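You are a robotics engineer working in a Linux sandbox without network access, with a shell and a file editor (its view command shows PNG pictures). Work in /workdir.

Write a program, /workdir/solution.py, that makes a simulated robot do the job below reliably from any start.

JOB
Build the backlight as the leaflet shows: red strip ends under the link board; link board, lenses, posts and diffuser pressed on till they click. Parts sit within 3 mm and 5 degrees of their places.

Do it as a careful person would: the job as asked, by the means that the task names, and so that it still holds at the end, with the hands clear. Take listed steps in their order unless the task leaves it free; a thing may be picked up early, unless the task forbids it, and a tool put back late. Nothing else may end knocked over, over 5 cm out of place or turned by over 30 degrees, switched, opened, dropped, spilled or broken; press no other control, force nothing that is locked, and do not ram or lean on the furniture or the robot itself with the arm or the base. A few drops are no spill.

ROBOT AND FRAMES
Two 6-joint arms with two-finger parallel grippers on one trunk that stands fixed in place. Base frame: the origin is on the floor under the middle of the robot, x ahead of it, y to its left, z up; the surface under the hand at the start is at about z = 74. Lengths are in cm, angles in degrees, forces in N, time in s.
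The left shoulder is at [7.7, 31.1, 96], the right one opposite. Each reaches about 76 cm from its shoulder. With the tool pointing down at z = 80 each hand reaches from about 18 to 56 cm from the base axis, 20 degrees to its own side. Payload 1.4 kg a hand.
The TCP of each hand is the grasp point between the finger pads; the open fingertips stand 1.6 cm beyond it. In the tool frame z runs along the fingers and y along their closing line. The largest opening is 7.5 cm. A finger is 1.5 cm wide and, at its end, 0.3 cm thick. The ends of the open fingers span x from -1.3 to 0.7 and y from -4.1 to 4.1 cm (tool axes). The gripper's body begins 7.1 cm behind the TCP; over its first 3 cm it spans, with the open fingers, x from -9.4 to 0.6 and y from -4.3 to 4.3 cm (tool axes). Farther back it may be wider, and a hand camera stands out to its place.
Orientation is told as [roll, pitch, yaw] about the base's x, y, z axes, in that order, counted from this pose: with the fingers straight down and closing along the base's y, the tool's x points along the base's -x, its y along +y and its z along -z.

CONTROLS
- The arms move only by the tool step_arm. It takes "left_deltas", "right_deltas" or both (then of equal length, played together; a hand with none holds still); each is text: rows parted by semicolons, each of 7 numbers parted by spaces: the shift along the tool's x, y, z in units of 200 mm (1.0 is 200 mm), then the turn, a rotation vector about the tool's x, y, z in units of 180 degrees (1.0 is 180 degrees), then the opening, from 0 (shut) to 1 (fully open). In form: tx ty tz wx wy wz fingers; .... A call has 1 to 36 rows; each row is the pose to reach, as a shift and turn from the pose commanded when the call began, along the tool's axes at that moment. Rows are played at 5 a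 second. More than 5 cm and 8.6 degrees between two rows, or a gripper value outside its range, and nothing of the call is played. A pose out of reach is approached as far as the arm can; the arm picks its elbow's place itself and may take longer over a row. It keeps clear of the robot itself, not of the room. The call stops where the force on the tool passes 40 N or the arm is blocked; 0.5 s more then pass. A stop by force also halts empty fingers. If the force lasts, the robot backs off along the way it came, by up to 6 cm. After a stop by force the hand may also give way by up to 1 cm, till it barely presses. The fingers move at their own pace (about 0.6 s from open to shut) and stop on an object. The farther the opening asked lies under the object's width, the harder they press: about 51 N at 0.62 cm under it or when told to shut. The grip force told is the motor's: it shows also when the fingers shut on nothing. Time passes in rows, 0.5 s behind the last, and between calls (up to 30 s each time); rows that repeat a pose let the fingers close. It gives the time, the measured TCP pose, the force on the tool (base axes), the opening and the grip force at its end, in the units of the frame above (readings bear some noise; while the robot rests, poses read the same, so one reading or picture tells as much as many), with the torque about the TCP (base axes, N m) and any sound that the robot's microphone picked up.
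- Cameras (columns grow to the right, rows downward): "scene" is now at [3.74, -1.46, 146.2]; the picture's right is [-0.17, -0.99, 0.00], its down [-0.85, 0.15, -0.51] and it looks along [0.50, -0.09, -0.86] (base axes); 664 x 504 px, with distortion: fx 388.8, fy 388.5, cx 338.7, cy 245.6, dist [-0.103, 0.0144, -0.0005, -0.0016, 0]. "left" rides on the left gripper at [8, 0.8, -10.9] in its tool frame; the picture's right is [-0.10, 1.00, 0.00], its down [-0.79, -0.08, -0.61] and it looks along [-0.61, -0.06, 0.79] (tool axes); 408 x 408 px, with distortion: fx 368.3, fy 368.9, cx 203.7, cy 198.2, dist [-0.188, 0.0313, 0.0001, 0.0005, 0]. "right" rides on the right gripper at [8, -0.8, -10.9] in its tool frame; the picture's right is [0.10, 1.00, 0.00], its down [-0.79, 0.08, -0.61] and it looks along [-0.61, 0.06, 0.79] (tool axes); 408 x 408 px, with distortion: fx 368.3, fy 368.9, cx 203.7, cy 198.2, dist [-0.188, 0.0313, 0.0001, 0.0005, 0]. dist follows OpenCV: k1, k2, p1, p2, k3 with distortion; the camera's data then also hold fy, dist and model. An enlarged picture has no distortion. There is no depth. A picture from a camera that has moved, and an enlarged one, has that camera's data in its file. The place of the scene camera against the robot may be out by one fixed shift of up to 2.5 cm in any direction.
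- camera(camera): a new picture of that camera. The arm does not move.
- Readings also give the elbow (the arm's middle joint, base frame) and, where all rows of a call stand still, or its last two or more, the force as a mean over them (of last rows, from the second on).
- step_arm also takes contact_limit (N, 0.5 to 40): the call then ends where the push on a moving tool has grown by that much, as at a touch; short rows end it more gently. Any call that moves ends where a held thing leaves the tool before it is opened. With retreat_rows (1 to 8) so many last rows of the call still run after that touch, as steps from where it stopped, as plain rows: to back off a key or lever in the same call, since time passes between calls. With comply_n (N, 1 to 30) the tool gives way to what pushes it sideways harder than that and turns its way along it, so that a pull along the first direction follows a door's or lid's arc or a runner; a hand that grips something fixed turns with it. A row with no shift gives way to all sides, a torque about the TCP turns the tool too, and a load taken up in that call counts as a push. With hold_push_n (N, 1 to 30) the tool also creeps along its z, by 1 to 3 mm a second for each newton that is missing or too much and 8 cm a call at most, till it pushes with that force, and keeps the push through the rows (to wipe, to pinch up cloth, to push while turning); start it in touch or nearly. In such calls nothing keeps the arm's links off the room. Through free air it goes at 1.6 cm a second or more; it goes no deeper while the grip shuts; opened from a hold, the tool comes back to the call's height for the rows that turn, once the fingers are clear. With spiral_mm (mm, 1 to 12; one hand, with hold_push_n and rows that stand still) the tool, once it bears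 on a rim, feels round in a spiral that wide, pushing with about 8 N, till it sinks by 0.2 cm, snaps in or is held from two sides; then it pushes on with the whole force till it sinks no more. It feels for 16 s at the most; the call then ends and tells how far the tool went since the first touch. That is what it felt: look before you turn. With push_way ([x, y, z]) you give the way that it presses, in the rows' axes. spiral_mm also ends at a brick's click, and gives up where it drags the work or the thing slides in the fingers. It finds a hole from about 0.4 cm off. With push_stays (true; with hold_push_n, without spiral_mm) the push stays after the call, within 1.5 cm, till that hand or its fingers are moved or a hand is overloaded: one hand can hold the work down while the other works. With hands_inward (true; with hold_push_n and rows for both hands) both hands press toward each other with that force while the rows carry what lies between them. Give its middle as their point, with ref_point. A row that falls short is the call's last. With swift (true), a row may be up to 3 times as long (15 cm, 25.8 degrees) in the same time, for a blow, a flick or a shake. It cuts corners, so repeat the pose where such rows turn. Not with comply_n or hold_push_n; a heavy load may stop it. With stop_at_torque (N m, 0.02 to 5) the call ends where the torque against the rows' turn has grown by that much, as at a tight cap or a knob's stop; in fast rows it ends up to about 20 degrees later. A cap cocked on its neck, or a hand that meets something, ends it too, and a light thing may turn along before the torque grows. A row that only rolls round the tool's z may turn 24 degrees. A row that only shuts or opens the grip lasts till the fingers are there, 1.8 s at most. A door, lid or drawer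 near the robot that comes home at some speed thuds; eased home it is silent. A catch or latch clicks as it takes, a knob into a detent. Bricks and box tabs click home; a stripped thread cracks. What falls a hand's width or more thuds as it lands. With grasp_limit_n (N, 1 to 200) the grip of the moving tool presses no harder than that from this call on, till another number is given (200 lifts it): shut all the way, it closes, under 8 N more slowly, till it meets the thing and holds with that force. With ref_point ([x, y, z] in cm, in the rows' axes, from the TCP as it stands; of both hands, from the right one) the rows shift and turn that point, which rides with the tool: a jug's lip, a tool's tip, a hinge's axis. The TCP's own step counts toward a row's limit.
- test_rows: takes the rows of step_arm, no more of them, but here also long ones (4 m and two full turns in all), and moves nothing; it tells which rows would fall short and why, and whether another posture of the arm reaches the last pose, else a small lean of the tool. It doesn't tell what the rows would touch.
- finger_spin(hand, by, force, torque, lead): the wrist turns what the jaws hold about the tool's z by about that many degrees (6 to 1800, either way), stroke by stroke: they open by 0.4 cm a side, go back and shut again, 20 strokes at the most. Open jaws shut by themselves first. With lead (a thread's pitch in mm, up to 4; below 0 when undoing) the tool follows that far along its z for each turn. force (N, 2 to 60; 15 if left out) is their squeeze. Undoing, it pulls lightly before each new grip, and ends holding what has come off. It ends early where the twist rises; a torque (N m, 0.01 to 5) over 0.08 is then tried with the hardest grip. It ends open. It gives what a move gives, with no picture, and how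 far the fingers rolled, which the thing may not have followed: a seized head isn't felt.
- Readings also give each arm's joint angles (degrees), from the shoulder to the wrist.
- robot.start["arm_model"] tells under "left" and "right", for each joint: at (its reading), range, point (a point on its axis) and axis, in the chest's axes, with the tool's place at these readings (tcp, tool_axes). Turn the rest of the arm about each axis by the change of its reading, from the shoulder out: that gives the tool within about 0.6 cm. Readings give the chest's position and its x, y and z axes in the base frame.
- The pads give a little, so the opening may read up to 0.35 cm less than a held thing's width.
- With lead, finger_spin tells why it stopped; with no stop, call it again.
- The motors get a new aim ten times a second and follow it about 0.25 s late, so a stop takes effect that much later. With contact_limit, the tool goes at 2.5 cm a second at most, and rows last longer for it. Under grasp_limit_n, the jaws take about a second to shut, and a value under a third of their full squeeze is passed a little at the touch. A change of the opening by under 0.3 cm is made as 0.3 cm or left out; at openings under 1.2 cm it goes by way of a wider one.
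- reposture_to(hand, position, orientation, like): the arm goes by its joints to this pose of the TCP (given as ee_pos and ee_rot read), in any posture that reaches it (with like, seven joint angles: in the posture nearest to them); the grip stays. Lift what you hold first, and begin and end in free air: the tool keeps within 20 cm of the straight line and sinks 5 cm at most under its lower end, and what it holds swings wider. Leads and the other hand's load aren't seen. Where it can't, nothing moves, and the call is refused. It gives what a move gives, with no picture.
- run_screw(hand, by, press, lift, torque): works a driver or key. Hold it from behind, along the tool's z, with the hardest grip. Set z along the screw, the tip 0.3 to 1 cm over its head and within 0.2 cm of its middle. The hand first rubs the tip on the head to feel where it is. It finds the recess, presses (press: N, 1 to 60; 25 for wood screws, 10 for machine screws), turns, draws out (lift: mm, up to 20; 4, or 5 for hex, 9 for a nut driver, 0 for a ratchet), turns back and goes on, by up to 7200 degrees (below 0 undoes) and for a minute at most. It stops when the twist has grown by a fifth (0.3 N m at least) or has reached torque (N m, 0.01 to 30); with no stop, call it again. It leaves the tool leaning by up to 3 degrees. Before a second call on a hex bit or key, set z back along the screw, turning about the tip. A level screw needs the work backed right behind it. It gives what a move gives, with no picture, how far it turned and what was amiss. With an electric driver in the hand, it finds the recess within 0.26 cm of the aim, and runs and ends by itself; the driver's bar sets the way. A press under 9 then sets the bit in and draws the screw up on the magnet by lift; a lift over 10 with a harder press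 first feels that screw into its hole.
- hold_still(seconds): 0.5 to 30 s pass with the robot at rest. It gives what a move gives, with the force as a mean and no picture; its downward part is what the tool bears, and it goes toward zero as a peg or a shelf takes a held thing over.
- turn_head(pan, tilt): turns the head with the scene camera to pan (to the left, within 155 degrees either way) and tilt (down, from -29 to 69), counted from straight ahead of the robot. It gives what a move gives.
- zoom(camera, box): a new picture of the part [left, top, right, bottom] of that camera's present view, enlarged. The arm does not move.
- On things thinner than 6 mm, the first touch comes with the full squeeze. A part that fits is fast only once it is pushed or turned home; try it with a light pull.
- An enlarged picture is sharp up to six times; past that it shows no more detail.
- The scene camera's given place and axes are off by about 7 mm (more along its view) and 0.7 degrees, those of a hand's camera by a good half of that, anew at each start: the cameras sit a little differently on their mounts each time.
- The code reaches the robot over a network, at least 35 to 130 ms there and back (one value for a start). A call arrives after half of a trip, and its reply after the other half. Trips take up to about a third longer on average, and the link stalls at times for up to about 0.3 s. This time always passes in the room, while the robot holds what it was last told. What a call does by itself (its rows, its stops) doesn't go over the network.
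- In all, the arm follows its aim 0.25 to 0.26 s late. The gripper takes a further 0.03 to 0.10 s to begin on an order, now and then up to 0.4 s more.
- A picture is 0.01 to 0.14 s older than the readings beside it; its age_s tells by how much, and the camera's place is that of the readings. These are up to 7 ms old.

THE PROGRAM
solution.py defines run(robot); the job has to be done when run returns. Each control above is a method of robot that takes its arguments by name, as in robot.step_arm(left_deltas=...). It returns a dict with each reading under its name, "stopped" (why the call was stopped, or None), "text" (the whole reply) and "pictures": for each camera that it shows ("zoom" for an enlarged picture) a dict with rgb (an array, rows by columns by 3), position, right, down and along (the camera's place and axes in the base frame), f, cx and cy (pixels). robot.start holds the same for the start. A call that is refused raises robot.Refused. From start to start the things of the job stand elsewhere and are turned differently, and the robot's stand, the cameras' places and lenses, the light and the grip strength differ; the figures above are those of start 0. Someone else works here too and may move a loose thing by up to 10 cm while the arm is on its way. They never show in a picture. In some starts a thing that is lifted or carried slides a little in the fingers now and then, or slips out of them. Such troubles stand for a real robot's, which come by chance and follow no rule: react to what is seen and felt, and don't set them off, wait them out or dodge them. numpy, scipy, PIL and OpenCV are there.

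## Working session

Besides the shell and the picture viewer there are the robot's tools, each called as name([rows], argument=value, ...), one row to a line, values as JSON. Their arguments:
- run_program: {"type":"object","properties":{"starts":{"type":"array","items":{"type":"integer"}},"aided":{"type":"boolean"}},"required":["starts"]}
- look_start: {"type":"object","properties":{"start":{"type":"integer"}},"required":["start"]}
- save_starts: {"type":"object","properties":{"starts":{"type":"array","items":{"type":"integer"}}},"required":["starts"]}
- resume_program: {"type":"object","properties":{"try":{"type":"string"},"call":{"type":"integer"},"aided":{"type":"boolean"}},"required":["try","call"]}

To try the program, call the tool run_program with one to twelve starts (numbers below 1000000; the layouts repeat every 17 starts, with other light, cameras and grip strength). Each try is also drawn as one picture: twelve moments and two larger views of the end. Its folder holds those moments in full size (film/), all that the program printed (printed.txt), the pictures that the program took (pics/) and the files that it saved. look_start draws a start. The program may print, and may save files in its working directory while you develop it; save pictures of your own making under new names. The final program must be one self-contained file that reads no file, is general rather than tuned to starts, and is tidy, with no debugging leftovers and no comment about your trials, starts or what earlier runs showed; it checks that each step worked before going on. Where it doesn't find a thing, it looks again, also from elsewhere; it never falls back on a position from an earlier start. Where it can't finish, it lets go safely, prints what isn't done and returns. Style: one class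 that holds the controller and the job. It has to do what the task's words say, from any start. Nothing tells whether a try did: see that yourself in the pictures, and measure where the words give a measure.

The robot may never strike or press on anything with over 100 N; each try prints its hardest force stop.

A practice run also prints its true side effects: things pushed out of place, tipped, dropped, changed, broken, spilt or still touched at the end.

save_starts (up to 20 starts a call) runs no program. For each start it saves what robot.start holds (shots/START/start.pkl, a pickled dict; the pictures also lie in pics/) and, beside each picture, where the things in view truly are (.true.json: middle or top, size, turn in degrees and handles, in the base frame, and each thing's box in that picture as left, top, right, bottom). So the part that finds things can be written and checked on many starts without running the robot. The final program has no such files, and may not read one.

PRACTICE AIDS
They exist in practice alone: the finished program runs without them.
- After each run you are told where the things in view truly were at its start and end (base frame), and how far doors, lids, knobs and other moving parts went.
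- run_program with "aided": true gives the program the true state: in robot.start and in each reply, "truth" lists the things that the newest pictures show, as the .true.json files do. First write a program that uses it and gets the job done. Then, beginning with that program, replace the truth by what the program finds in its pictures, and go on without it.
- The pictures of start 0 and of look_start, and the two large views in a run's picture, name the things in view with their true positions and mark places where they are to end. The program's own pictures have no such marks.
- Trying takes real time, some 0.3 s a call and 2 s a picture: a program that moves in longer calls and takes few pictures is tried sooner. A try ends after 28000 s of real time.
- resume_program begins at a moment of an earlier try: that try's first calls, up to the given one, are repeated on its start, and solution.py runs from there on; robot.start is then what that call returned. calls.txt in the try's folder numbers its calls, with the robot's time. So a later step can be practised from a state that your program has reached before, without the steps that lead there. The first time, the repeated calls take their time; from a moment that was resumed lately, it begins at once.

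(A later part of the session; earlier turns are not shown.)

```bash
cd /workdir && ls src dev runs && wc -l src/* && cat src/p1_geom.py
```

```text
dev:
a1.py
a2.py
a3.py
a4.py
a5.py
a6.py
a7.py
a8.py
a9.py
b1.py
b2.py
b3.py
c1.py
c2.py
c3.py
cond.sh
d1.py
d2.py
d3.py
d4.py
d5.py
d6.py
d7.py
d8.py
devhead.py
devlib.py
e1.py
e2.py
e3.py
e4.py
e5.py
e6.py
e7.py
ed.py
fitpar.py
k0.py
kin0.py
lib0.py
lib1.py
mk.sh
models.py
mont.py
off.py
par.json
pv.py
t1.py
t2.py
t3.py
t4.py
t5.py
v0.py

runs:
002_start0
003_start0
004_start0
005_start0
006_start0
007_start1
007_start12
007_start16
007_start2
007_start7
007_start8
008_start1
008_start12
008_start16
008_start7
008_start8
009_start0
009_start10
009_start13
009_start15
009_start3
009_start5
009_start9
010_start0
010_start13
010_start15
011_start5

src:
p1_geom.py
p2_models.py
p3_base.py
p4_find.py
p5_plan.py
p6_handle.py
p7_job.py
  466 src/p1_geom.py
  289 src/p2_models.py
  381 src/p3_base.py
  256 src/p4_find.py
  123 src/p5_plan.py
  236 src/p6_handle.py
   98 src/p7_job.py
 1849 total
"""Builds the backlight of the leaflet with two soft arms and three cameras.

Lengths are in cm, angles in degrees, forces in N; a pose is a 4 x 4 matrix.
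"""
import functools
import itertools
from types import SimpleNamespace as Record

import cv2
import numpy as np
from scipy.optimize import linprog
from scipy.spatial.transform import Rotation

cv2.setNumThreads(1)

# ---------------------------------------------------------------- geometry

X, Y, Z = np.eye(3)
DOWN = np.diag([-1.0, 1.0, -1.0])


def spin(vector):
    """Rotation matrix of a rotation vector in degrees."""
    return cv2.Rodrigues(np.radians(np.asarray(vector, float)))[0]


def spin_of(matrix):
    return Rotation.from_matrix(matrix[:3, :3]).as_rotvec(degrees=True)


def pose(place=(0, 0, 0), axes=np.eye(3)):
    matrix = np.eye(4)
    matrix[:3, :3], matrix[:3, 3] = axes, place
    return matrix


def inverse(matrix):
    return pose(-matrix[:3, 3] @ matrix[:3, :3], matrix[:3, :3].T)


def carry(matrix, points):
    return np.asarray(points, float) @ matrix[:3, :3].T + matrix[:3, 3]


def carry_each(matrices, points):
    return points @ np.swapaxes(matrices[..., :3, :3], -1, -2) + matrices[..., None, :3, 3]


def nudged(matrix, twist):
    """The pose shifted, and turned about its own origin, along its parent's axes."""
    return pose(matrix[:3, 3] + twist[:3], spin(twist[3:]) @ matrix[:3, :3])


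def twist_to(goal, start):
    return np.r_[goal[:3, 3] - start[:3, 3], spin_of(goal @ inverse(start))]


def shifted(matrices, shifts):
    moved = np.array(matrices)
    moved[..., :3, 3] += shifts
    return moved


def norm(vectors):
    return np.linalg.norm(vectors, axis=-1)


def unit(vectors):
    return vectors / (norm(vectors)[..., None] + 1e-12)


def angle(a, b):
    return np.degrees(np.arccos(np.clip(unit(a) @ unit(b), -1, 1)))


def heading(vector):
    return np.degrees(np.arctan2(vector[1], vector[0]))


def swing(a, b):
    """The smallest rotation that takes direction a to direction b."""
    return spin(unit(np.cross(a, b) + 1e-9 * X) * angle(a, b))


def twist_columns(axes, origin, point):
    """Shift of a point and turn, for one degree about each of the axes (rows)."""
    return np.hstack([np.radians(np.cross(axes, point - origin)), axes]).T


# ---------------------------------------------------------------- the arms

SIDE = {"left": -1, "right": 1}
JOINT_LOW = np.array([-148, -88, 17, -88, 2, -118.0])
JOINT_HIGH = np.array([173, 118, 175, 88, 178, 118.0])
UPPER_ARM, FOREARM, WRIST, HAND = 26.4, np.array([24.5, 0, 6]), 7.4, np.array([-4.4, 0, -16.63])


def shoulder(hand):
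    return np.array([6.0, -30.0 * SIDE[hand], 96.0])


def linkage(hand, joints):
    """A point on each joint's axis, the axes, and the tool's pose."""
    side = SIDE[hand]
    base = spin(side * joints[0] * Z)
    upper = base @ spin(joints[1] * Y)
    fore = upper @ spin((joints[2] - 90) * Y)
    wrist = fore @ spin((joints[3] - 90) * Y)
    tool = wrist @ spin(side * (90 - joints[4]) * X) @ spin(-side * joints[5] * Z)
    points = np.cumsum([shoulder(hand), 2 * base[:, 0], UPPER_ARM * upper[:, 2], fore @ FOREARM,
                        -WRIST * wrist[:, 2], np.zeros(3)], axis=0)
    axes = np.array([side * Z, base[:, 1], base[:, 1], base[:, 1], -side * wrist[:, 0], -side * tool[:, 2]])
    return points, axes, pose(points[-1] + tool @ HAND, tool @ DOWN)


def forward(hand, joints):
    return linkage(hand, joints)[2]


def solve_joints(hand, tools):
    """Joint angles for one tool pose or many; out of reach the elbow comes out under its limit."""
    side = SIDE[hand]
    axes = tools[..., :3, :3] @ DOWN
    x, y, z = np.moveaxis(tools[..., :3, 3] - axes @ HAND - shoulder(hand), -1, 0)
    azimuth = np.arctan2(y, x)
    cos, sin = np.cos(azimuth)[..., None], np.sin(azimuth)[..., None]
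    ahead = cos * axes[..., 0, :] + sin * axes[..., 1, :]
    across = cos * axes[..., 1, :] - sin * axes[..., 0, :]
    pitch = np.arctan2(ahead[..., 2], axes[..., 2, 2])
    lean = -np.arcsin(np.clip(across[..., 2], -1, 1))
    roll = np.arctan2(across[..., 0], across[..., 1])
    out, up = np.hypot(x, y) - 2 + WRIST * np.sin(pitch), z + WRIST * np.cos(pitch)
    fore = norm(FOREARM)
    bend = np.arccos(np.clip((out ** 2 + up ** 2 - UPPER_ARM ** 2 - fore ** 2) / (2 * UPPER_ARM * fore), -1, 1))
    second = np.arctan2(out, up) - np.arctan2(fore * np.sin(bend), UPPER_ARM + fore * np.cos(bend))
    third = bend + np.arctan2(FOREARM[2], FOREARM[0])
    return np.degrees(np.stack([side * azimuth, second, third, pitch + np.pi - second - third,
                                np.pi / 2 - side * lean, -side * roll], axis=-1))


def joint_margin(joints):
    return np.minimum(joints - JOINT_LOW, JOINT_HIGH - joints).min(axis=-1)


def weight_torques(hand, joints):
    """Rough torque of the arm's own weight about each joint, in N m."""
    points, axes, tool = linkage(hand, joints)
    middles = [*(points[1:4] + points[2:5]) / 2, tool[:3, 3] - 11 * tool[:3, 2]]
    torques = np.zeros(6)
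    for middle, mass, joints_above in zip(middles, (1.5, 1.0, 0.4, 0.8), (2, 3, 4, 6)):
        arms = np.cross(middle - points[:joints_above], -Z)
        torques[:joints_above] += 0.0981 * mass * (arms * axes[:joints_above]).sum(axis=1)
    return torques


# ---------------------------------------------------------------- shapes

# How the logarithm of red, green and blue grows outward across a solid's outline.
ANY, DARK, BLACK, LIGHT = (0, 0, 0), (0.58, 0.58, 0.58), (-0.1, 0.4, 0.9), (-0.9, -0.4, 0)
YELLOW, RED, GREEN = (-0.5, -0.3, 0.8), (-0.8, 0.5, 0.3), (0.6, -1.0, 0.35)


def solid(lower, upper, shade=None, creases=False, shortest=0.0, step=0.3):
    """A convex body between two rings of corners, with sample points on its edges.

    Without a shade it only hides what lies behind it.
    """
    lower, upper = np.array(lower, float), np.array(upper, float)
    count = len(lower)
    middle = (lower.mean(axis=0) + upper.mean(axis=0)) / 2
    next_lower, next_upper = np.roll(lower, -1, axis=0), np.roll(upper, -1, axis=0)
    normals = unit(np.vstack([np.cross(next_upper - lower, upper - next_lower)]
                             + [np.cross(ring[1] - ring[0], ring[2] - ring[1]) for ring in (lower, upper)]))
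    anchors = np.vstack([lower, lower[0], upper[0]])
    normals *= np.sign(((anchors - middle) * normals).sum(axis=1))[:, None]
    rows = []
    for i in range(count if shade else 0):
        for a, b, face, sharp in ((lower[i], next_lower[i], count, creases),
                                  (upper[i], next_upper[i], count + 1, creases),
                                  (lower[i], upper[i], (i - 1) % count, creases and count == 4)):
            length = norm(b - a)
            pieces = int(length / step + 0.987) if length > shortest else 0
            for k in range(pieces):
                rows.append([*(a + (b - a) * (k + 0.5) / pieces), *((b - a) / length),
                             *normals[i], *normals[face], *shade, sharp])
    corners = np.vstack([lower, upper])
    return Record(edges=np.array(rows).reshape(-1, 16), normals=normals, offsets=(corners @ normals.T).max(axis=0),
                  corners=corners, middle=middle, radius=norm(corners - middle).max())


def box(xs, ys, zs, *style, **options):
    rings = [[(xs[i], ys[j], z) for i, j in ((0, 0), (1, 0), (1, 1), (0, 1))] for z in zs]
    return solid(*rings, *style, **options)


def cone(x, y, zs, radii, *style, sides=14, **options):
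    turns = np.arange(sides) * 2 * np.pi / sides
    rings = [np.c_[x + r * np.cos(turns), y + r * np.sin(turns), np.full(sides, z)] for z, r in zip(zs, radii)]
    return solid(*rings, *style, **options)


def span(middle, half):
    return middle - half, middle + half


def shape(solids):
    """Solids taken together: their edges and corners, points all over them, their middle and their reach."""
    edges, corners = np.vstack([s.edges for s in solids]), np.vstack([s.corners for s in solids])
    points = np.vstack([corners, edges[:, :3], edges[::3, :3] * (0.5, 0.5, 1)])
    return Record(solids=solids, edges=edges, corners=corners, points=points, middle=corners.mean(axis=0),
                  radius=norm(corners).max())


def hidden_by(body, eye, points):
    """Which points the solids of a shape hide from the eye (all in the shape's frame)."""
    sights = eye - points
    lengths = norm(sights)
    sights = sights / lengths[:, None]
    hidden = np.zeros(len(points), bool)
    for piece in body.solids:
        near = np.flatnonzero(norm(np.cross(piece.middle - points, sights)) < piece.radius)
        if not len(near):
            continue
        room = piece.offsets - 0.012 - points[near] @ piece.normals.T
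        rate = sights[near] @ piece.normals.T
        rate[abs(rate) < 1e-9] = 1e-9
        enter = np.where(rate < 0, room / rate, 0).max(axis=1)
        leave = np.where(rate > 0, room / rate, lengths[near, None]).min(axis=1)
        hidden[near] |= leave > np.maximum(enter, 0)
    return hidden


# ---------------------------------------------------------------- pictures

def prepare(picture):
    """A picture with its lens data, and the logarithm of its colours for finding edges."""
    axes = np.array([picture["right"], picture["down"], picture["along"]], float).T
    u, _, v = np.linalg.svd(axes)
    rgb = np.asarray(picture["rgb"], np.float32)
    smooth = cv2.GaussianBlur(rgb, (0, 0), 0.6) + 40
    seen = np.pad(np.ones(np.array(rgb.shape[:2]) - 8, bool), 4)
    return Record(rgb=rgb, smooth=smooth, tone=np.log(smooth), seen=seen, told=pose(picture["position"], u @ v),
                  focal=np.array([picture["f"], picture.get("fy", picture["f"])]),
                  centre=np.array([picture["cx"], picture["cy"]]), size=np.array(rgb.shape[1::-1]),
                  dist=np.array(picture.get("dist", np.zeros(5)), float))


def project(picture, points):
    """Pixels of points given in the camera's frame."""
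    limit = 1.2 if picture.dist.any() else 8
    flat = np.clip(points[..., :2] / np.maximum(points[..., 2:], 0.1), -limit, limit)
    x, y = flat[..., 0], flat[..., 1]
    k1, k2, p1, p2, _ = picture.dist
    r2 = x * x + y * y
    gain = 1 + k1 * r2 + k2 * r2 * r2
    bent = np.stack([x * gain + 2 * p1 * x * y + p2 * (r2 + 2 * x * x),
                     y * gain + p1 * (r2 + 2 * y * y) + 2 * p2 * x * y], axis=-1)
    return bent * picture.focal + picture.centre


def inside(picture, pixels):
    columns, rows = np.moveaxis(np.clip(pixels, 0, picture.size - 1).astype(int), -1, 0)
    return picture.seen[rows, columns]


def paint(mask, picture, body, where, swell=0):
    """Marks the pixels that a shape covers; where is its pose in the camera's frame."""
    for piece in body.solids:
        corners = carry(where, piece.corners)
        hull = cv2.convexHull(np.rint(project(picture, corners)).astype(np.int32))
        if corners[:, 2].max() > 0:
            cv2.fillConvexPoly(mask, hull, 1)
            cv2.polylines(mask, [hull], True, 1, 2 * int(swell) + 1)
    return mask


def disc(diameter):
    return cv2.getStructuringElement(cv2.MORPH_ELLIPSE, (int(diameter) | 1,) * 2)


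def sample(image, pixels):
    return cv2.remap(image, pixels.astype(np.float32), None, cv2.INTER_LINEAR, borderMode=cv2.BORDER_REPLICATE)


def outline(picture, camera, body, where, screens):
    """The visible edge points of a shape: pixels, outward normals, shades, and their motion per twist."""
    eye = carry(inverse(where), camera[:3, 3])
    edges = body.edges
    sight = unit(eye - edges[:, :3])
    first, second = (sight * edges[:, 6:9]).sum(axis=1), (sight * edges[:, 9:12]).sum(axis=1)
    rim = (first > 0) != (second > 0)
    index = np.flatnonzero(rim | ((np.minimum(first, second) > 0.2) & (edges[:, 15] > 0)))
    view = inverse(camera)
    index = index[inside(picture, project(picture, carry(view @ where, edges[index, :3])))]
    for screen, place in [(body, where), *screens]:
        back = inverse(place)
        index = index[~hidden_by(screen, carry(back, camera[:3, 3]), carry(back @ where, edges[index, :3]))]
    edges, rim = edges[index], rim[index]
    points = carry(where, edges[:, :3])
    pixels = project(picture, carry(view, points))
    slope = np.stack([project(picture, carry(view, points + 0.01 * axis)) - pixels for axis in (X, Y, Z)], -1) * 100
    tangent = unit(np.einsum("nij,nj->ni", slope, edges[:, 3:6] @ where[:3, :3].T))
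    normal = tangent[:, ::-1] * (1, -1)
    outward = np.einsum("nij,nj->ni", slope, (edges[:, 6:9] + edges[:, 9:12]) @ where[:3, :3].T)
    normal *= np.where((normal * outward).sum(axis=1) < 0, -1, 1)[:, None]
    turning = np.radians(np.cross((points - where[:3, 3])[:, None], slope))
    return Record(index=index, pixels=pixels, normal=normal, rim=rim, shade=edges[:, 12:15] * rim[:, None],
                  motion=np.concatenate([slope, turning], axis=2))


def rough_match(picture, line, spread):
    """Best twist on a lattice over the likely ones, and the spread that the lattice leaves."""
    pick = np.unique(np.linspace(0, len(line.pixels) - 1, 140).astype(int))
    pixels, normal, shade, motion = line.pixels[pick], line.normal[pick], line.shade[pick], line.motion[pick]
    root = np.linalg.cholesky(spread + 1e-10 * np.eye(6))
    power, ways = np.linalg.eigh(root.T @ np.einsum("nij,nik->jk", motion, motion) @ root / len(pick))
    reach, ways = np.sqrt(np.maximum(power, 1e-9)), root @ ways
    step = 1.5
    while np.prod(2 * (3 * reach / step + 0.3).astype(int) + 1.0) > 14000:
        step *= 1.15
    counts = (3 * reach / step + 0.3).astype(int)
    lattice = np.stack(np.meshgrid(*[np.arange(-n, n + 1) * step / r for n, r in zip(counts, reach)]), -1).reshape(-1, 6)
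    lattice = lattice[norm(lattice) < 3.3]
    twists = lattice @ ways.T
    spots = pixels.astype(np.float32) + (twists @ motion.reshape(-1, 6).T).astype(np.float32).reshape(len(twists), -1, 2)
    cell = max(1.0, 0.6 * step)
    low = np.clip(spots.min(axis=(0, 1)), 0, picture.size - 2) - cell
    cells = ((np.clip(spots.max(axis=(0, 1)), 1, picture.size) - low) / cell).astype(int) + 3
    cell, cells = (cell, cells) if cells.prod() < 20000 else (2 * cell, cells // 2 + 2)
    grid = low + cell * np.stack(np.meshgrid(np.arange(cells[0]), np.arange(cells[1])), -1)
    (left, top), (right, bottom) = np.maximum(low - 2 * step, 0).astype(int), (grid[-1, -1] + 2 * step).astype(int)
    smooth = sample(cv2.GaussianBlur(picture.tone[top:bottom, left:right], (0, 0), 0.5 * step), grid - (left, top))
    down, right = (g.reshape(-1, 3) * max(step, 2.5) / cell for g in np.gradient(smooth, axis=(0, 1)))
    nx, ny = normal.astype(np.float32).T[:, :, None]
    signed = np.hstack([shade * nx, shade * ny]).astype(np.float32) @ np.hstack([right, down]).T
    tensor = np.stack([right * right, 2 * right * down, down * down]).sum(axis=2)
    response = np.where(shade.any(axis=1)[:, None], signed, np.sqrt(abs(np.hstack([nx * nx, nx * ny, ny * ny]) @ tensor)))
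    response = np.clip(response, -0.05, None)
    response /= abs(response) + 0.15
    response[:, ~inside(picture, grid).ravel()] = 0.1
    at = np.clip((spots - low.astype(np.float32)) / cell + 0.5, 0, cells - 1).astype(np.int32)
    score = response[np.arange(len(pick)), at[..., 1] * cells[0] + at[..., 0]].mean(axis=1)
    best = np.argmax(score - 0.004 * (lattice ** 2).sum(axis=1))
    return twists[best], (ways * np.minimum(1, 0.55 * step / reach) ** 2) @ ways.T, step


def edge_offsets(picture, line, width):
    """How far outward of each outline point its edge lies, and how clear that edge is."""
    steps = np.arange(-5, 5.1, 0.5)
    profile = sample(picture.smooth, line.pixels[:, None] + steps[:, None] * line.normal[:, None])
    profile /= profile.mean(axis=1, keepdims=True)
    change, steps = profile[:, 2:] - profile[:, :-2], steps[1:-1]
    response = np.where(line.shade.any(axis=1)[:, None], (change * line.shade[:, None]).sum(axis=2), norm(change))
    before, middle, after = response[:, :-2], response[:, 1:-1], response[:, 2:]
    merit = np.where((middle >= before) & (middle > after), np.sqrt(np.maximum(middle, 0)), 0)
    merit *= np.exp(-0.5 * (steps[1:-1] / width) ** 2)
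    at = np.arange(len(merit)), merit.argmax(axis=1)
    bend = np.minimum(before[at] + after[at] - 2 * middle[at], -1e-6)
    offsets = steps[1:-1][at[1]] + 0.5 * np.clip(0.5 * (before[at] - after[at]) / bend, -0.5, 0.5)
    return offsets, np.clip((middle[at] - 0.012) / 0.04, 0, 1) * (merit[at] > 0)


def match(picture, camera, body, where, spread, screens=()):
    """Lays a shape on the edges in a picture, starting from a pose with a given spread.

    Gives the twist to the best pose, the information that the picture holds
    about it, and the share of the outline that found an edge.
    """
    twist, left = np.zeros(6), spread
    for _ in range(4):
        line = outline(picture, camera, body, nudged(where, twist), screens)
        if len(line.pixels) < 8:
            return None
        change, left, step = rough_match(picture, line, left)
        twist = twist + change
        if step < 1.6:
            break
    prior = np.linalg.inv(spread + 1e-10 * np.eye(6))
    for width in (2.5, 1.8, 1.3, 1.0):
        line = outline(picture, camera, body, nudged(where, twist), screens)
        if len(line.pixels) < 8:
            return None
        offsets, clear = edge_offsets(picture, line, width)
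        # The seventh unknown is how much blur swells the whole outline.
        rows = np.c_[np.einsum("ni,nij->nj", line.normal, line.motion), line.rim]
        misses = offsets
        for _ in range(3):
            weights = clear / (1 + (misses / (0.5 * width)) ** 2) * min(2.0, 200 / len(rows))
            normal_matrix, pull = rows.T @ (rows * weights[:, None]), rows.T @ (weights * offsets)
            normal_matrix[6, 6] += 1 / 0.35 ** 2
            change = np.linalg.solve(normal_matrix + np.pad(prior, (0, 1)), pull - np.r_[prior @ twist, 0])
            misses = offsets - rows @ change
        twist = twist + change[:6]
    information = normal_matrix[:6, :6] - np.outer(normal_matrix[6, :6], normal_matrix[6, :6]) / normal_matrix[6, 6]
    tolerance = np.clip(0.035 * picture.focal[0] / norm(where[:3, 3] - camera[:3, 3]), 1, 1.8)
    found = clear * (abs(misses) < tolerance) * (abs(offsets) < tolerance + 0.8)
    return Record(twist=twist, information=information, pull=(information + prior) @ twist, share=np.average(found, weights=0.3 + 0.7 * line.rim),
                  count=len(found), surprise=twist @ prior @ twist, found=found, line=line)


def balanced(picture):
    """A picture's colours, scaled so that the blue table always looks the same."""
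    red, green, blue = picture.rgb[::4, ::4].reshape(-1, 3).T
    table = (blue > 1.22 * green) & (green > 1.3 * red) & (blue > 70)
    if table.mean() < 0.04:
        return picture.rgb
    colour = np.median([red[table], green[table], blue[table]], axis=1)
    return picture.rgb * np.float32(110 / colour[1] * ((0.64, 1, 1.39) / (colour / colour[1])) ** 0.6)


def from_above(pictures, camera, low, high, cell):
    """Pictures of one camera, redrawn as if it looked straight down: a plan of the table between two corners."""
    axes = np.diag([1.0, -1.0, -1.0])
    size = np.ceil((np.array(high) - low) / cell).astype(int)
    spots = np.dstack(np.broadcast_arrays(low[0] + cell * np.arange(size[0]), high[1] - cell * np.arange(size[1])[:, None], TABLE))
    rays = carry(inverse(camera), spots[::4, ::4])
    knots = np.dstack(np.meshgrid(np.arange(size[0]), np.arange(size[1]))) / 4
    rgb, total = np.zeros((*size[::-1], 3), np.float32), np.zeros(size[::-1], np.float32)
    for picture in pictures:
        pixels = sample(project(picture, rays).astype(np.float32), knots)
        weight = np.clip(np.minimum(pixels, picture.size - 1 - pixels).min(axis=-1), 0, 30).astype(np.float32)
        weight[-4:] = weight[:, -4:] = 0
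        rgb += sample(balanced(picture), pixels) * weight[..., None]
        total += weight
    x, y, z = camera[:3, 3]
    plan = prepare({"rgb": rgb / np.maximum(total, 1e-6)[..., None], "position": (x, y, z), "right": X, "down": -Y,
                    "along": -Z, "f": (z - TABLE) / cell, "cx": (x - low[0]) / cell, "cy": (high[1] - y) / cell})
    plan.turned, plan.cell = pose(axes=camera[:3, :3].T @ axes), cell
    plan.seen &= total > 5
    return plan


def colours(rgb):
    """Masks of the colours that tell the things apart, in a balanced picture."""
    red, green, blue = np.moveaxis(cv2.GaussianBlur(rgb, (0, 0), 0.8) + 1, -1, 0)
    warm, cool = red / green, blue / green
    plain = (abs(warm - 0.95) < 0.2) & (abs(cool - 1.04) < 0.13)
    return {"blue": (cool > 1.24) & (warm < 0.8), "plain": plain, "light": (red > 100) & (cool < 1.17),
            "white": plain & (green > 180), "dark": (green > 8) & (green < 90) & (cool < 1.2) & (abs(warm - 1) < 0.25),
            "red": warm > 2, "green": (warm < 0.75) & (cool < 0.9), "wood": (warm > 1.04) & (warm < 1.5) & (cool < 0.8)}


def pattern_peaks(masks, cell, pattern, step, count):
    """The best places of a pattern of coloured rectangles in a plan: score, pixel and yaw."""
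    reach = max(np.hypot(max(map(abs, xs)), max(map(abs, ys))) for _, boxes in pattern for xs, ys in boxes) + 1.5
    coarse = max(1, round(reach / 40 / cell))
    half = int(reach / cell / coarse)
    xs, ys = np.meshgrid(*[np.arange(-half, half + 1) * cell * coarse] * 2)
    layers = [cv2.blur(masks[colour].astype(np.float32), (coarse, coarse), anchor=(0, 0))[::coarse, ::coarse]
              for colour, _ in pattern]
    best, yaws = np.full(layers[0].shape, -1, np.float32), np.zeros(layers[0].shape)
    for yaw in np.arange(0, 360 if pattern[-1][0] == "red" else 180, step):
        along, across, _ = np.moveaxis(np.dstack([xs, -ys, 0 * xs]) @ spin(yaw * Z), -1, 0)
        score = 0
        for layer, (_, boxes) in zip(layers, pattern):
            out = np.min([np.maximum(np.maximum(a - along, along - b), np.maximum(c - across, across - d))
                          for (a, b), (c, d) in boxes], axis=0)
            core, ring = np.clip(0.5 - out / cell / coarse, 0, 1), (out > 0.5) & (out < 1.5)
            score = score + cv2.filter2D(layer, -1, np.float32(core / core.sum() - 0.8 * ring / ring.sum()) / len(pattern),
                                         borderType=cv2.BORDER_CONSTANT)
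        yaws[score > best] = yaw
        best = np.maximum(best, score)
    for _ in range(count):
        _, score, _, spot = cv2.minMaxLoc(best)
        yield score, (np.array(spot) + 0.5) * coarse - 0.5, yaws[spot[::-1]]
        cv2.circle(best, spot, int(2.5 / cell / coarse), -1, -1)
```

```bash
cd /workdir && cat src/p2_models.py
```

```text
# ---------------------------------------------------------------- the parts
# Every part has its origin under its middle. The pan's socket is at its -x
# end and its label on its -y side; a strip's red end is at its -x end.

TABLE = 74.0
PAN_FLOOR, PAN_TOP, RIB_TOP, SOCKET_TOP = 0.42, 3.2, 1.08, 1.8
RIB_Y, SOCKET_X, SOCKET_Y = 4.21, -10.83, 1.7
STRIP_PINS, POST_PINS, LEDS = (-8.51, 7.02), (-5.01, 1.8, 8.62), (-5.97, -0.77, 4.42, 9.61)
STRIP_TOP, MAT_TOP = 0.18, 0.6
COVER_SPOTS = [(0, 0, 3.55), (0, 8.3, 4.45), (0, -8.3, 4.45), (13.3, 0, 4.45), (-13.3, 0, 4.45)]
FINGER_TIP = 1.6
PAD = np.array([(0.66, FINGER_TIP), (-0.5, FINGER_TIP), (-2.43, -0.8), (0.68, -0.8)])


def frame_sides(length, width, thickness):
    for side in (1, -1):
        yield span(0, length / 2), (side * (width / 2 - thickness), side * width / 2)
        yield (side * (length / 2 - thickness), side * length / 2), span(0, width / 2)


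def hole(x, y, z, radius):
    return cone(x, y, span(z, 0.001), (radius, radius), DARK, shortest=0.05)


def pan_shape():
    solids = [box(span(SOCKET_X, 0.75), span(0, 2.45), (PAN_FLOOR, SOCKET_TOP), DARK)]
    for xs, ys in frame_sides(27, 17, 0.26):
        wall = box(xs, ys, (PAN_FLOOR, PAN_TOP - 0.01), DARK, shortest=5, step=0.7)
        wall.edges = wall.edges[(abs(wall.edges[:, :3]) < (13.49, 8.49, 1)).all(axis=1)]
        solids += [wall, box(xs, ys, (PAN_TOP - 0.01, PAN_TOP), LIGHT, shortest=5, step=0.7)]
    for side in (1, -1):
        solids.append(box((-11.6, 11.2), span(side * RIB_Y, 0.55), (PAN_FLOOR, RIB_TOP)))
        solids.append(cone(SOCKET_X, side * SOCKET_Y, (SOCKET_TOP, SOCKET_TOP + 0.35), (0.245, 0.245), YELLOW))
        solids += [cone(x, side * RIB_Y, (RIB_TOP, RIB_TOP + 0.4), (0.2, 0.19), YELLOW) for x in STRIP_PINS]
    return shape(solids + [cone(x, 0, (PAN_FLOOR, PAN_FLOOR + 0.4), (0.255, 0.255), DARK) for x in POST_PINS])


def strip_shape():
    return shape([box(span(0, 11.5), span(0, 0.9), (0, STRIP_TOP), LIGHT, shortest=1, step=0.45),
                  box((-11.4, -10.12), span(0, 0.77), (STRIP_TOP, 0.7), RED)]
                 + [hole(x, 0, STRIP_TOP, 0.26) for x in STRIP_PINS]
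                 + [cone(x, 0, (STRIP_TOP, STRIP_TOP + 0.11), (0.275, 0.275), YELLOW) for x in LEDS])


def board_shape():
    return shape([box(span(0, 0.8), span(0, 5.1), (0, 0.3), GREEN, shortest=1)]
                 + [box(span(0, 0.785), span(y, 0.85), (0.3, 1.08), LIGHT, creases=True) for y in (-4.18, 0, 4.18)]
                 + [hole(0, y, 0.3, 0.29) for y in (-SOCKET_Y, SOCKET_Y)])


def lens_shape():
    return shape([cone(0, 0, (0, 0.82), (0.9, 0.9), ANY, creases=True, sides=32),
                  cone(0, 0, (0.82, 1.05), (0.87, 0.5), sides=12)])


def post_shape():
    return shape([cone(0, 0, (0, 1.22), (0.65, 0.65), LIGHT, sides=24, step=0.15),
                  cone(0, 0, (1.22, 2.7), (0.45, 0.16), LIGHT, step=0.15)])


def diffuser_shape():
    return shape([box(span(0, 12.74), span(0, 7.74), (1.09, 1.1), LIGHT, step=0.7), box(span(0, 13), span(0, 8), (0.9, 1.09))]
                 + [box(xs, ys, (0, 2), DARK, shortest=5, step=0.7) for xs, ys in frame_sides(27.8, 17.8, 1.16)])


def finger_shape(side):
    """One finger, with the origin on the tool's z axis when it is shut."""
    def ring(z, back, thickness, front=0.67):
        return [(front, 0, z), (front, side * thickness, z), (back, side * 0.6 * thickness, z), (back, 0, z)]
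    end = solid(ring(-0.8, -2.43, 0.68), ring(FINGER_TIP, -0.5, 0.27), DARK, step=0.12)
    end.edges = end.edges[end.edges[:, 2] > -0.7]
    return shape([end, solid(ring(-7.5, -8, 3.7, 0.75), ring(-0.7, -2.5, 0.75, 0.75))])


RACK = [(span(-9.6, 0.6), span(0, 5)), (span(9.6, 0.6), span(0, 5)), (span(0, 9), span(0, 0.4))]
SHAPES = {"pan": pan_shape(), "strip": strip_shape(), "board": board_shape(), "lens": lens_shape(),
          "post": post_shape(), "diffuser": diffuser_shape(),
          "mat": shape([box(span(0, 12.5), span(0, 7.5), (0, MAT_TOP), BLACK, shortest=5, step=0.7)]),
          "rack": shape([box(*bar, (0, top), YELLOW, shortest=1.3, step=0.45) for bar, top in zip(RACK, (1.2, 1.2, 0.4))])}
COUNT = {"pan": 1, "diffuser": 1, "mat": 1, "rack": 1, "strip": 2, "board": 1, "lens": 8, "post": 3}
# The larger things as seen from above: at what height, and which colours fill which rectangles.
PATTERNS = {"pan": (2, [("light", [(span(0, 13.2), span(0, 8.2))])]),
            "diffuser": (1.3, [("white", [(span(0, 12.6), span(0, 7.6))])]),
            "mat": (0.6, [("dark", [(span(0, 12.5), span(0, 7.5))])]),
            "rack": (0.9, [("wood", RACK)]),
            "strip": (0.2, [("white", [((-10, 11.5), span(0, 0.8))]), ("red", [(span(-10.75, 0.6), span(0, 0.7))])]),
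            "board": (0.3, [("green", [(span(0, 0.7), span(y, 1.1)) for y in (-2.1, 2.1)])])}
FINGERS = {side: finger_shape(side) for side in (1, -1)}
PALM = shape([box((-9.4, 1.2), span(0, 12), (-10, -6.3))])
GRIPPER = shape([box((-10, 1.2), span(0, 6.4), (-25, -6.6)), box((1, 10), span(0, 3), (-14, -9))])
LIMBS = [shape([box(span(0, 5.5), span(0, 5.5), (-5, length + 5))]) for length in (UPPER_ARM, norm(FOREARM), WRIST)]
PAN_MOUTH = shape([box(span(0, 13.5), span(0, 8.5), (PAN_TOP - 0.01, PAN_TOP))])
PLATE = shape([box((-17, 14.6), span(0, 42), (88, 91))])


def seats():
    """The leaflet's steps: each part's kind and its place in the pan's frame."""
    steps = [("strip", (0, side * RIB_Y, RIB_TOP)) for side in (1, -1)] + [("board", (SOCKET_X, 0, SOCKET_TOP))]
    steps += [("lens", (x, side * RIB_Y, RIB_TOP + STRIP_TOP)) for side in (1, -1) for x in LEDS]
    steps += [("post", (x, 0, PAN_FLOOR)) for x in POST_PINS] + [("diffuser", (0, 0, PAN_TOP - 0.9))]
    return [Record(kind=kind, local=pose(place), thing=None) for kind, place in steps]


@functools.lru_cache(maxsize=None)
def turns(step):
    return np.array([pose(axes=spin(degrees * Z)) for degrees in range(0, 360, step)])


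SYMMETRY = {"strip": turns(360), "board": turns(180), "diffuser": turns(180), "lens": turns(15), "post": turns(15)}
ROUND = {"lens": (0.9, 0.82, 1.05), "post": (0.65, 1.22, 2.7)}    # radius, height of the cylinder, whole height
# From what tilt a part that is let go falls safely upright, onto its side, or upside down.
SAFE_TILT = {"strip": (45, 0, 0), "board": (42, 15, 0), "diffuser": (5, 0, 0), "lens": (36, 10, 10), "post": (24, 13, 0)}


# ---------------------------------------------------------------- heights

CELL, MAP_CORNER, MAP_SIZE = 0.2, np.array([0.0, -90.0]), np.array([480, 900])


def cell_of(points):
    return np.clip(np.rint((points[..., :2] - MAP_CORNER) / CELL).astype(int), 0, MAP_SIZE - 1)


def height_at(heights, points):
    cells = cell_of(points)
    return heights[cells[..., 0], cells[..., 1]]


def stamp(heights, body, where, margin=0.1):
    """Raises a map of heights to the top of a shape."""
    for piece in body.solids:
        corners = carry(where, piece.corners)
        low, high = cell_of(corners.min(axis=0) - margin), cell_of(corners.max(axis=0) + margin) + 1
        normals = piece.normals @ where[:3, :3].T
        spots = MAP_CORNER + CELL * np.moveaxis(np.mgrid[low[0]:high[0], low[1]:high[1]], 0, -1)
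        room = piece.offsets + normals @ where[:3, 3] + margin * norm(normals[:, :2]) - spots @ normals[:, :2].T
        rise = np.where(abs(normals[:, 2]) < 1e-6, 1e-6, normals[:, 2])
        top = np.minimum((room / rise)[..., rise > 0].min(axis=-1), corners[:, 2].max())
        patch = heights[low[0]:high[0], low[1]:high[1]]
        patch[:] = np.where(top >= (room / rise)[..., rise < 0].max(axis=-1), np.maximum(patch, top), patch)
    return heights


def clearance(heights, tools, points):
    """How far points that ride with each tool pose stay above the heights."""
    spots = carry_each(tools, points)
    return (spots[..., 2] - height_at(heights, spots)).min(axis=-1)


def settle(body, where, heights):
    """Lowers a shape onto the heights and lets it tip, with its middle kept over one spot."""
    for _ in range(3):
        middle = carry(where, body.middle)
        points = carry(where, body.points) - middle
        needs = height_at(heights, middle + points) - points[:, 2]
        level, *slope = linprog((1, 0, 0), -np.c_[np.ones(len(points)), points[:, :2]], -needs,
                                bounds=[(None, None), (-0.3, 0.3), (-0.3, 0.3)]).x
        axes = swing(Z, np.array([-slope[0], -slope[1], 1])) @ where[:3, :3]
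        where = pose((*middle[:2], level) - axes @ body.middle, axes)
        if norm(slope) < 0.15:
            break
    return where


# ---------------------------------------------------------------- grasps

@functools.lru_cache(maxsize=None)
def finger_points(opening, closed=None):
    """Points round both fingers, with room to spare that grows away from their tips."""
    points = []
    for back in (0, 0.3, 0.7, 1.2, 1.8, 2.4, 3.3, 4.3, 5.5, 7, 8.7):
        spare = 0.1 * back
        outer = opening / 2 + np.interp(back, (0, 2.4, 8.7), (0.35, 0.85, 3.0)) + spare
        points += [(x, side * y, FINGER_TIP - back) for side in (1, -1)
                   for x in np.linspace(0.67 + spare, -0.5 - 0.8 * back - spare, 4)
                   for y in np.linspace((closed or opening) / 2 + 0.15, outer, 3)]
    return np.array(points)


BODY_POINTS = np.array([*itertools.product(np.linspace(-10, 1.2, 9), np.linspace(-5, 5, 9), (-6.6,)),
                        *itertools.product(np.linspace(2, 9.8, 5), np.linspace(-2.8, 2.8, 5), (-9.2, -12.8)),
                        *itertools.product((-10, -4, 1.2), (-6.4, 0, 6.4), (-10, -13, -16, -19, -22))])


def hand_points(opening, closed=None):
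    return np.vstack([finger_points(opening, closed), BODY_POINTS])


def hits_plate(tools, points):
    """Whether points that ride with each tool pose come near the plate that the arms stand on."""
    x, y, z = np.moveaxis(carry_each(tools, points), -1, 0)
    return ((x < 16.9) & (abs(y) < 43.5) & (abs(z - 90) < 4)).any(axis=-1)


def leaning_pad(lean):
    """A tool that closes along y and leans about it, with the lowest part of its pads at the origin."""
    axes = spin(-lean * Y) @ DOWN
    mix = np.stack(np.meshgrid(np.linspace(0, 1, 41), np.linspace(0, 1, 41)), -1).reshape(-1, 2, 1)
    flat = ((PAD[0] + mix[:, 0] * (PAD[1] - PAD[0])) * (1 - mix[:, 1])
            + (PAD[3] + mix[:, 0] * (PAD[2] - PAD[3])) * mix[:, 1])
    spots = np.insert(flat, 1, 0, axis=1) @ axes.T
    lowest = spots[:, 2].min()
    return pose((-np.average(spots[:, 0], weights=np.maximum(lowest + 0.5 - spots[:, 2], 0)), 0, -lowest), axes)


LEANING_PADS = np.array([leaning_pad(lean) for lean in range(-48, 79, 6)])


def handles(kind, where):
    """Where a part can be pinched, in its own frame.

    Each handle is the point for the lowest part of the pads, the closing line, the way
    up, the width, how far above the point the pads may stay, and a cost.
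    """
    up = where[2, :3]
    if kind in ROUND:
        radius, height, whole = ROUND[kind]
        level = unit(np.cross(up, Z) + 1e-6 * X)
        if abs(up[2]) > 0.7:
            point, up = (0.17 * Z, Z) if up[2] > 0 else ((height + 0.05) * Z, -Z)
            return [(point, spin(degrees * Z) @ level, up, 2 * radius, 0.22, 0) for degrees in range(0, 180, 15)]
        side = np.cross(Z, level)
        return [(height / 2 * Z - (radius - 0.17) * up, level, up, 2 * radius, 0.18, 0),
                (whole / 2 * Z - (radius - 0.17) * side, Z, side, whole, 0.1, 5)]
    if kind == "strip":
        return ([((x, 0, -0.37), Y, Z, 1.8, 0.4, (x / 4) ** 2) for x in np.arange(-7.5, 8, 1.5)]
                + [((-10.76, y, 0.27), X, Z, 1.28, 0.06, 8 + 4 * abs(y)) for y in (0, -0.35, 0.35)])
    if kind == "board":
        side = X * np.sign(up[0] + 1e-6)
        return [handle for y in (0, -4.18, 4.18) for handle in
                [((0, y, 0.15), X, Z, 1.6, 0.25, abs(y)), ((0, y, 0.55) - 0.6 * side, Z, side, 1.1, 0.25, 2 + abs(y))]
                + [((x, y, 0.4), Y, Z, 1.72, 0.12, 3 + abs(y) + 4 * abs(x)) for x in (0, -0.35, 0.35)]]
    return ([((x, y, 1.25), Y, Z, 1.16, 0.2, abs(x) / 3) for x in (0, -4, 4, -8, 8) for y in (-8.32, 8.32)]
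            + [((x, y, 1.25), X, Z, 1.16, 0.2, 2 + abs(y) / 3) for y in (0, -4, 4) for x in (-13.32, 13.32)])


def grasps(kind, where, heights):
    """All tool poses that can pinch a part among the heights round it."""
    found, all_heights = [], stamp(heights.copy(), SHAPES[kind], where)
    for point, line, up, width, slack, cost in handles(kind, where):
        slant = abs(where[2, :3] @ line)
        if slant > 0.3:
            continue
        tools = np.concatenate([where @ pose(point, np.array([np.cross(way, up), way, up]).T) @ LEANING_PADS
                                for way in (line, -line)])
        tools = tools[(tools[:, 2, 2] < -0.6) & (clearance(all_heights, tools, BODY_POINTS) > 0.3)]
        for extra, squeeze in ((1.4, 0), (0.8, 1), (0.45, 3)):
            rises = np.maximum(0.02 - clearance(heights, tools, finger_points(width + extra, width)), 0)
            fits = rises <= slack
            found += [Record(hold=inverse(where) @ shifted(tool, rise * Z), width=width, opening=width + extra,
                             cost=cost + squeeze + 3 * rise + 6 * slant, thin=rise > 0.25)
                      for tool, rise in zip(tools[fits], rises[fits])]
            tools = tools[~fits]
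    return found


def poises(kind, hold, opening):
    """Ways to set a held part down at the origin of a level top: the tool's pose, the part's pose at rest, a cost."""
    body, found = SHAPES[kind], []
    for lean in range(-36, 49, 6):
        part = pose(axes=spin(-lean * Y) @ DOWN) @ inverse(hold)
        up = part[2, :3]
        stable = [Z, unit(up * (1, kind in ROUND, 0) + 1e-6 * X), -Z]
        for flips, (way, limit) in enumerate(zip(stable, SAFE_TILT[kind])):
            tilt = angle(up, way)
            if tilt >= limit:
                continue
            corners = carry(part, body.corners)
            foot = corners[corners[:, 2].argmin()]
            rest = pose(foot, swing(part[:3, :3] @ way, Z)) @ pose(-foot) @ part
            lowest = min(foot[2], carry(part @ hold, hand_points(opening))[:, 2].min() - 0.03)
            rest[2, 3] += lowest - carry(rest, body.corners)[:, 2].min()
            middle = carry(rest, body.middle)
            fall = carry(part, body.middle)[2] - middle[2]
            if fall < 0.75:
                origin = pose((-middle[0], -middle[1], -lowest))
                found.append(Record(tool=origin @ part @ hold, rest=origin @ rest, flips=flips,
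                                    cost=16 * flips + 3 * (tilt / limit) ** 2 + 6 * max(fall, 0)))
    return sorted(found, key=lambda poise: poise.cost)


def strain(hand, joints, tools):
    """A cost for each posture: infinite out of reach, high near a joint's limit or at a steep lean."""
    margin = joint_margin(joints)
    cost = (np.degrees(np.arccos(np.clip(-tools[..., 2, 2], -1, 1))) / 22) ** 2 + (joints[..., 5] / 90) ** 2
    cost += 12 / np.maximum(margin + 1, 0.1) + (np.maximum(joints[..., 0] - 50, 0) / 12) ** 2
    return np.where((margin > 1.5) & (joints[..., 0] < 75) & (SIDE[hand] * tools[..., 1, 3] < 24), cost, np.inf)
```

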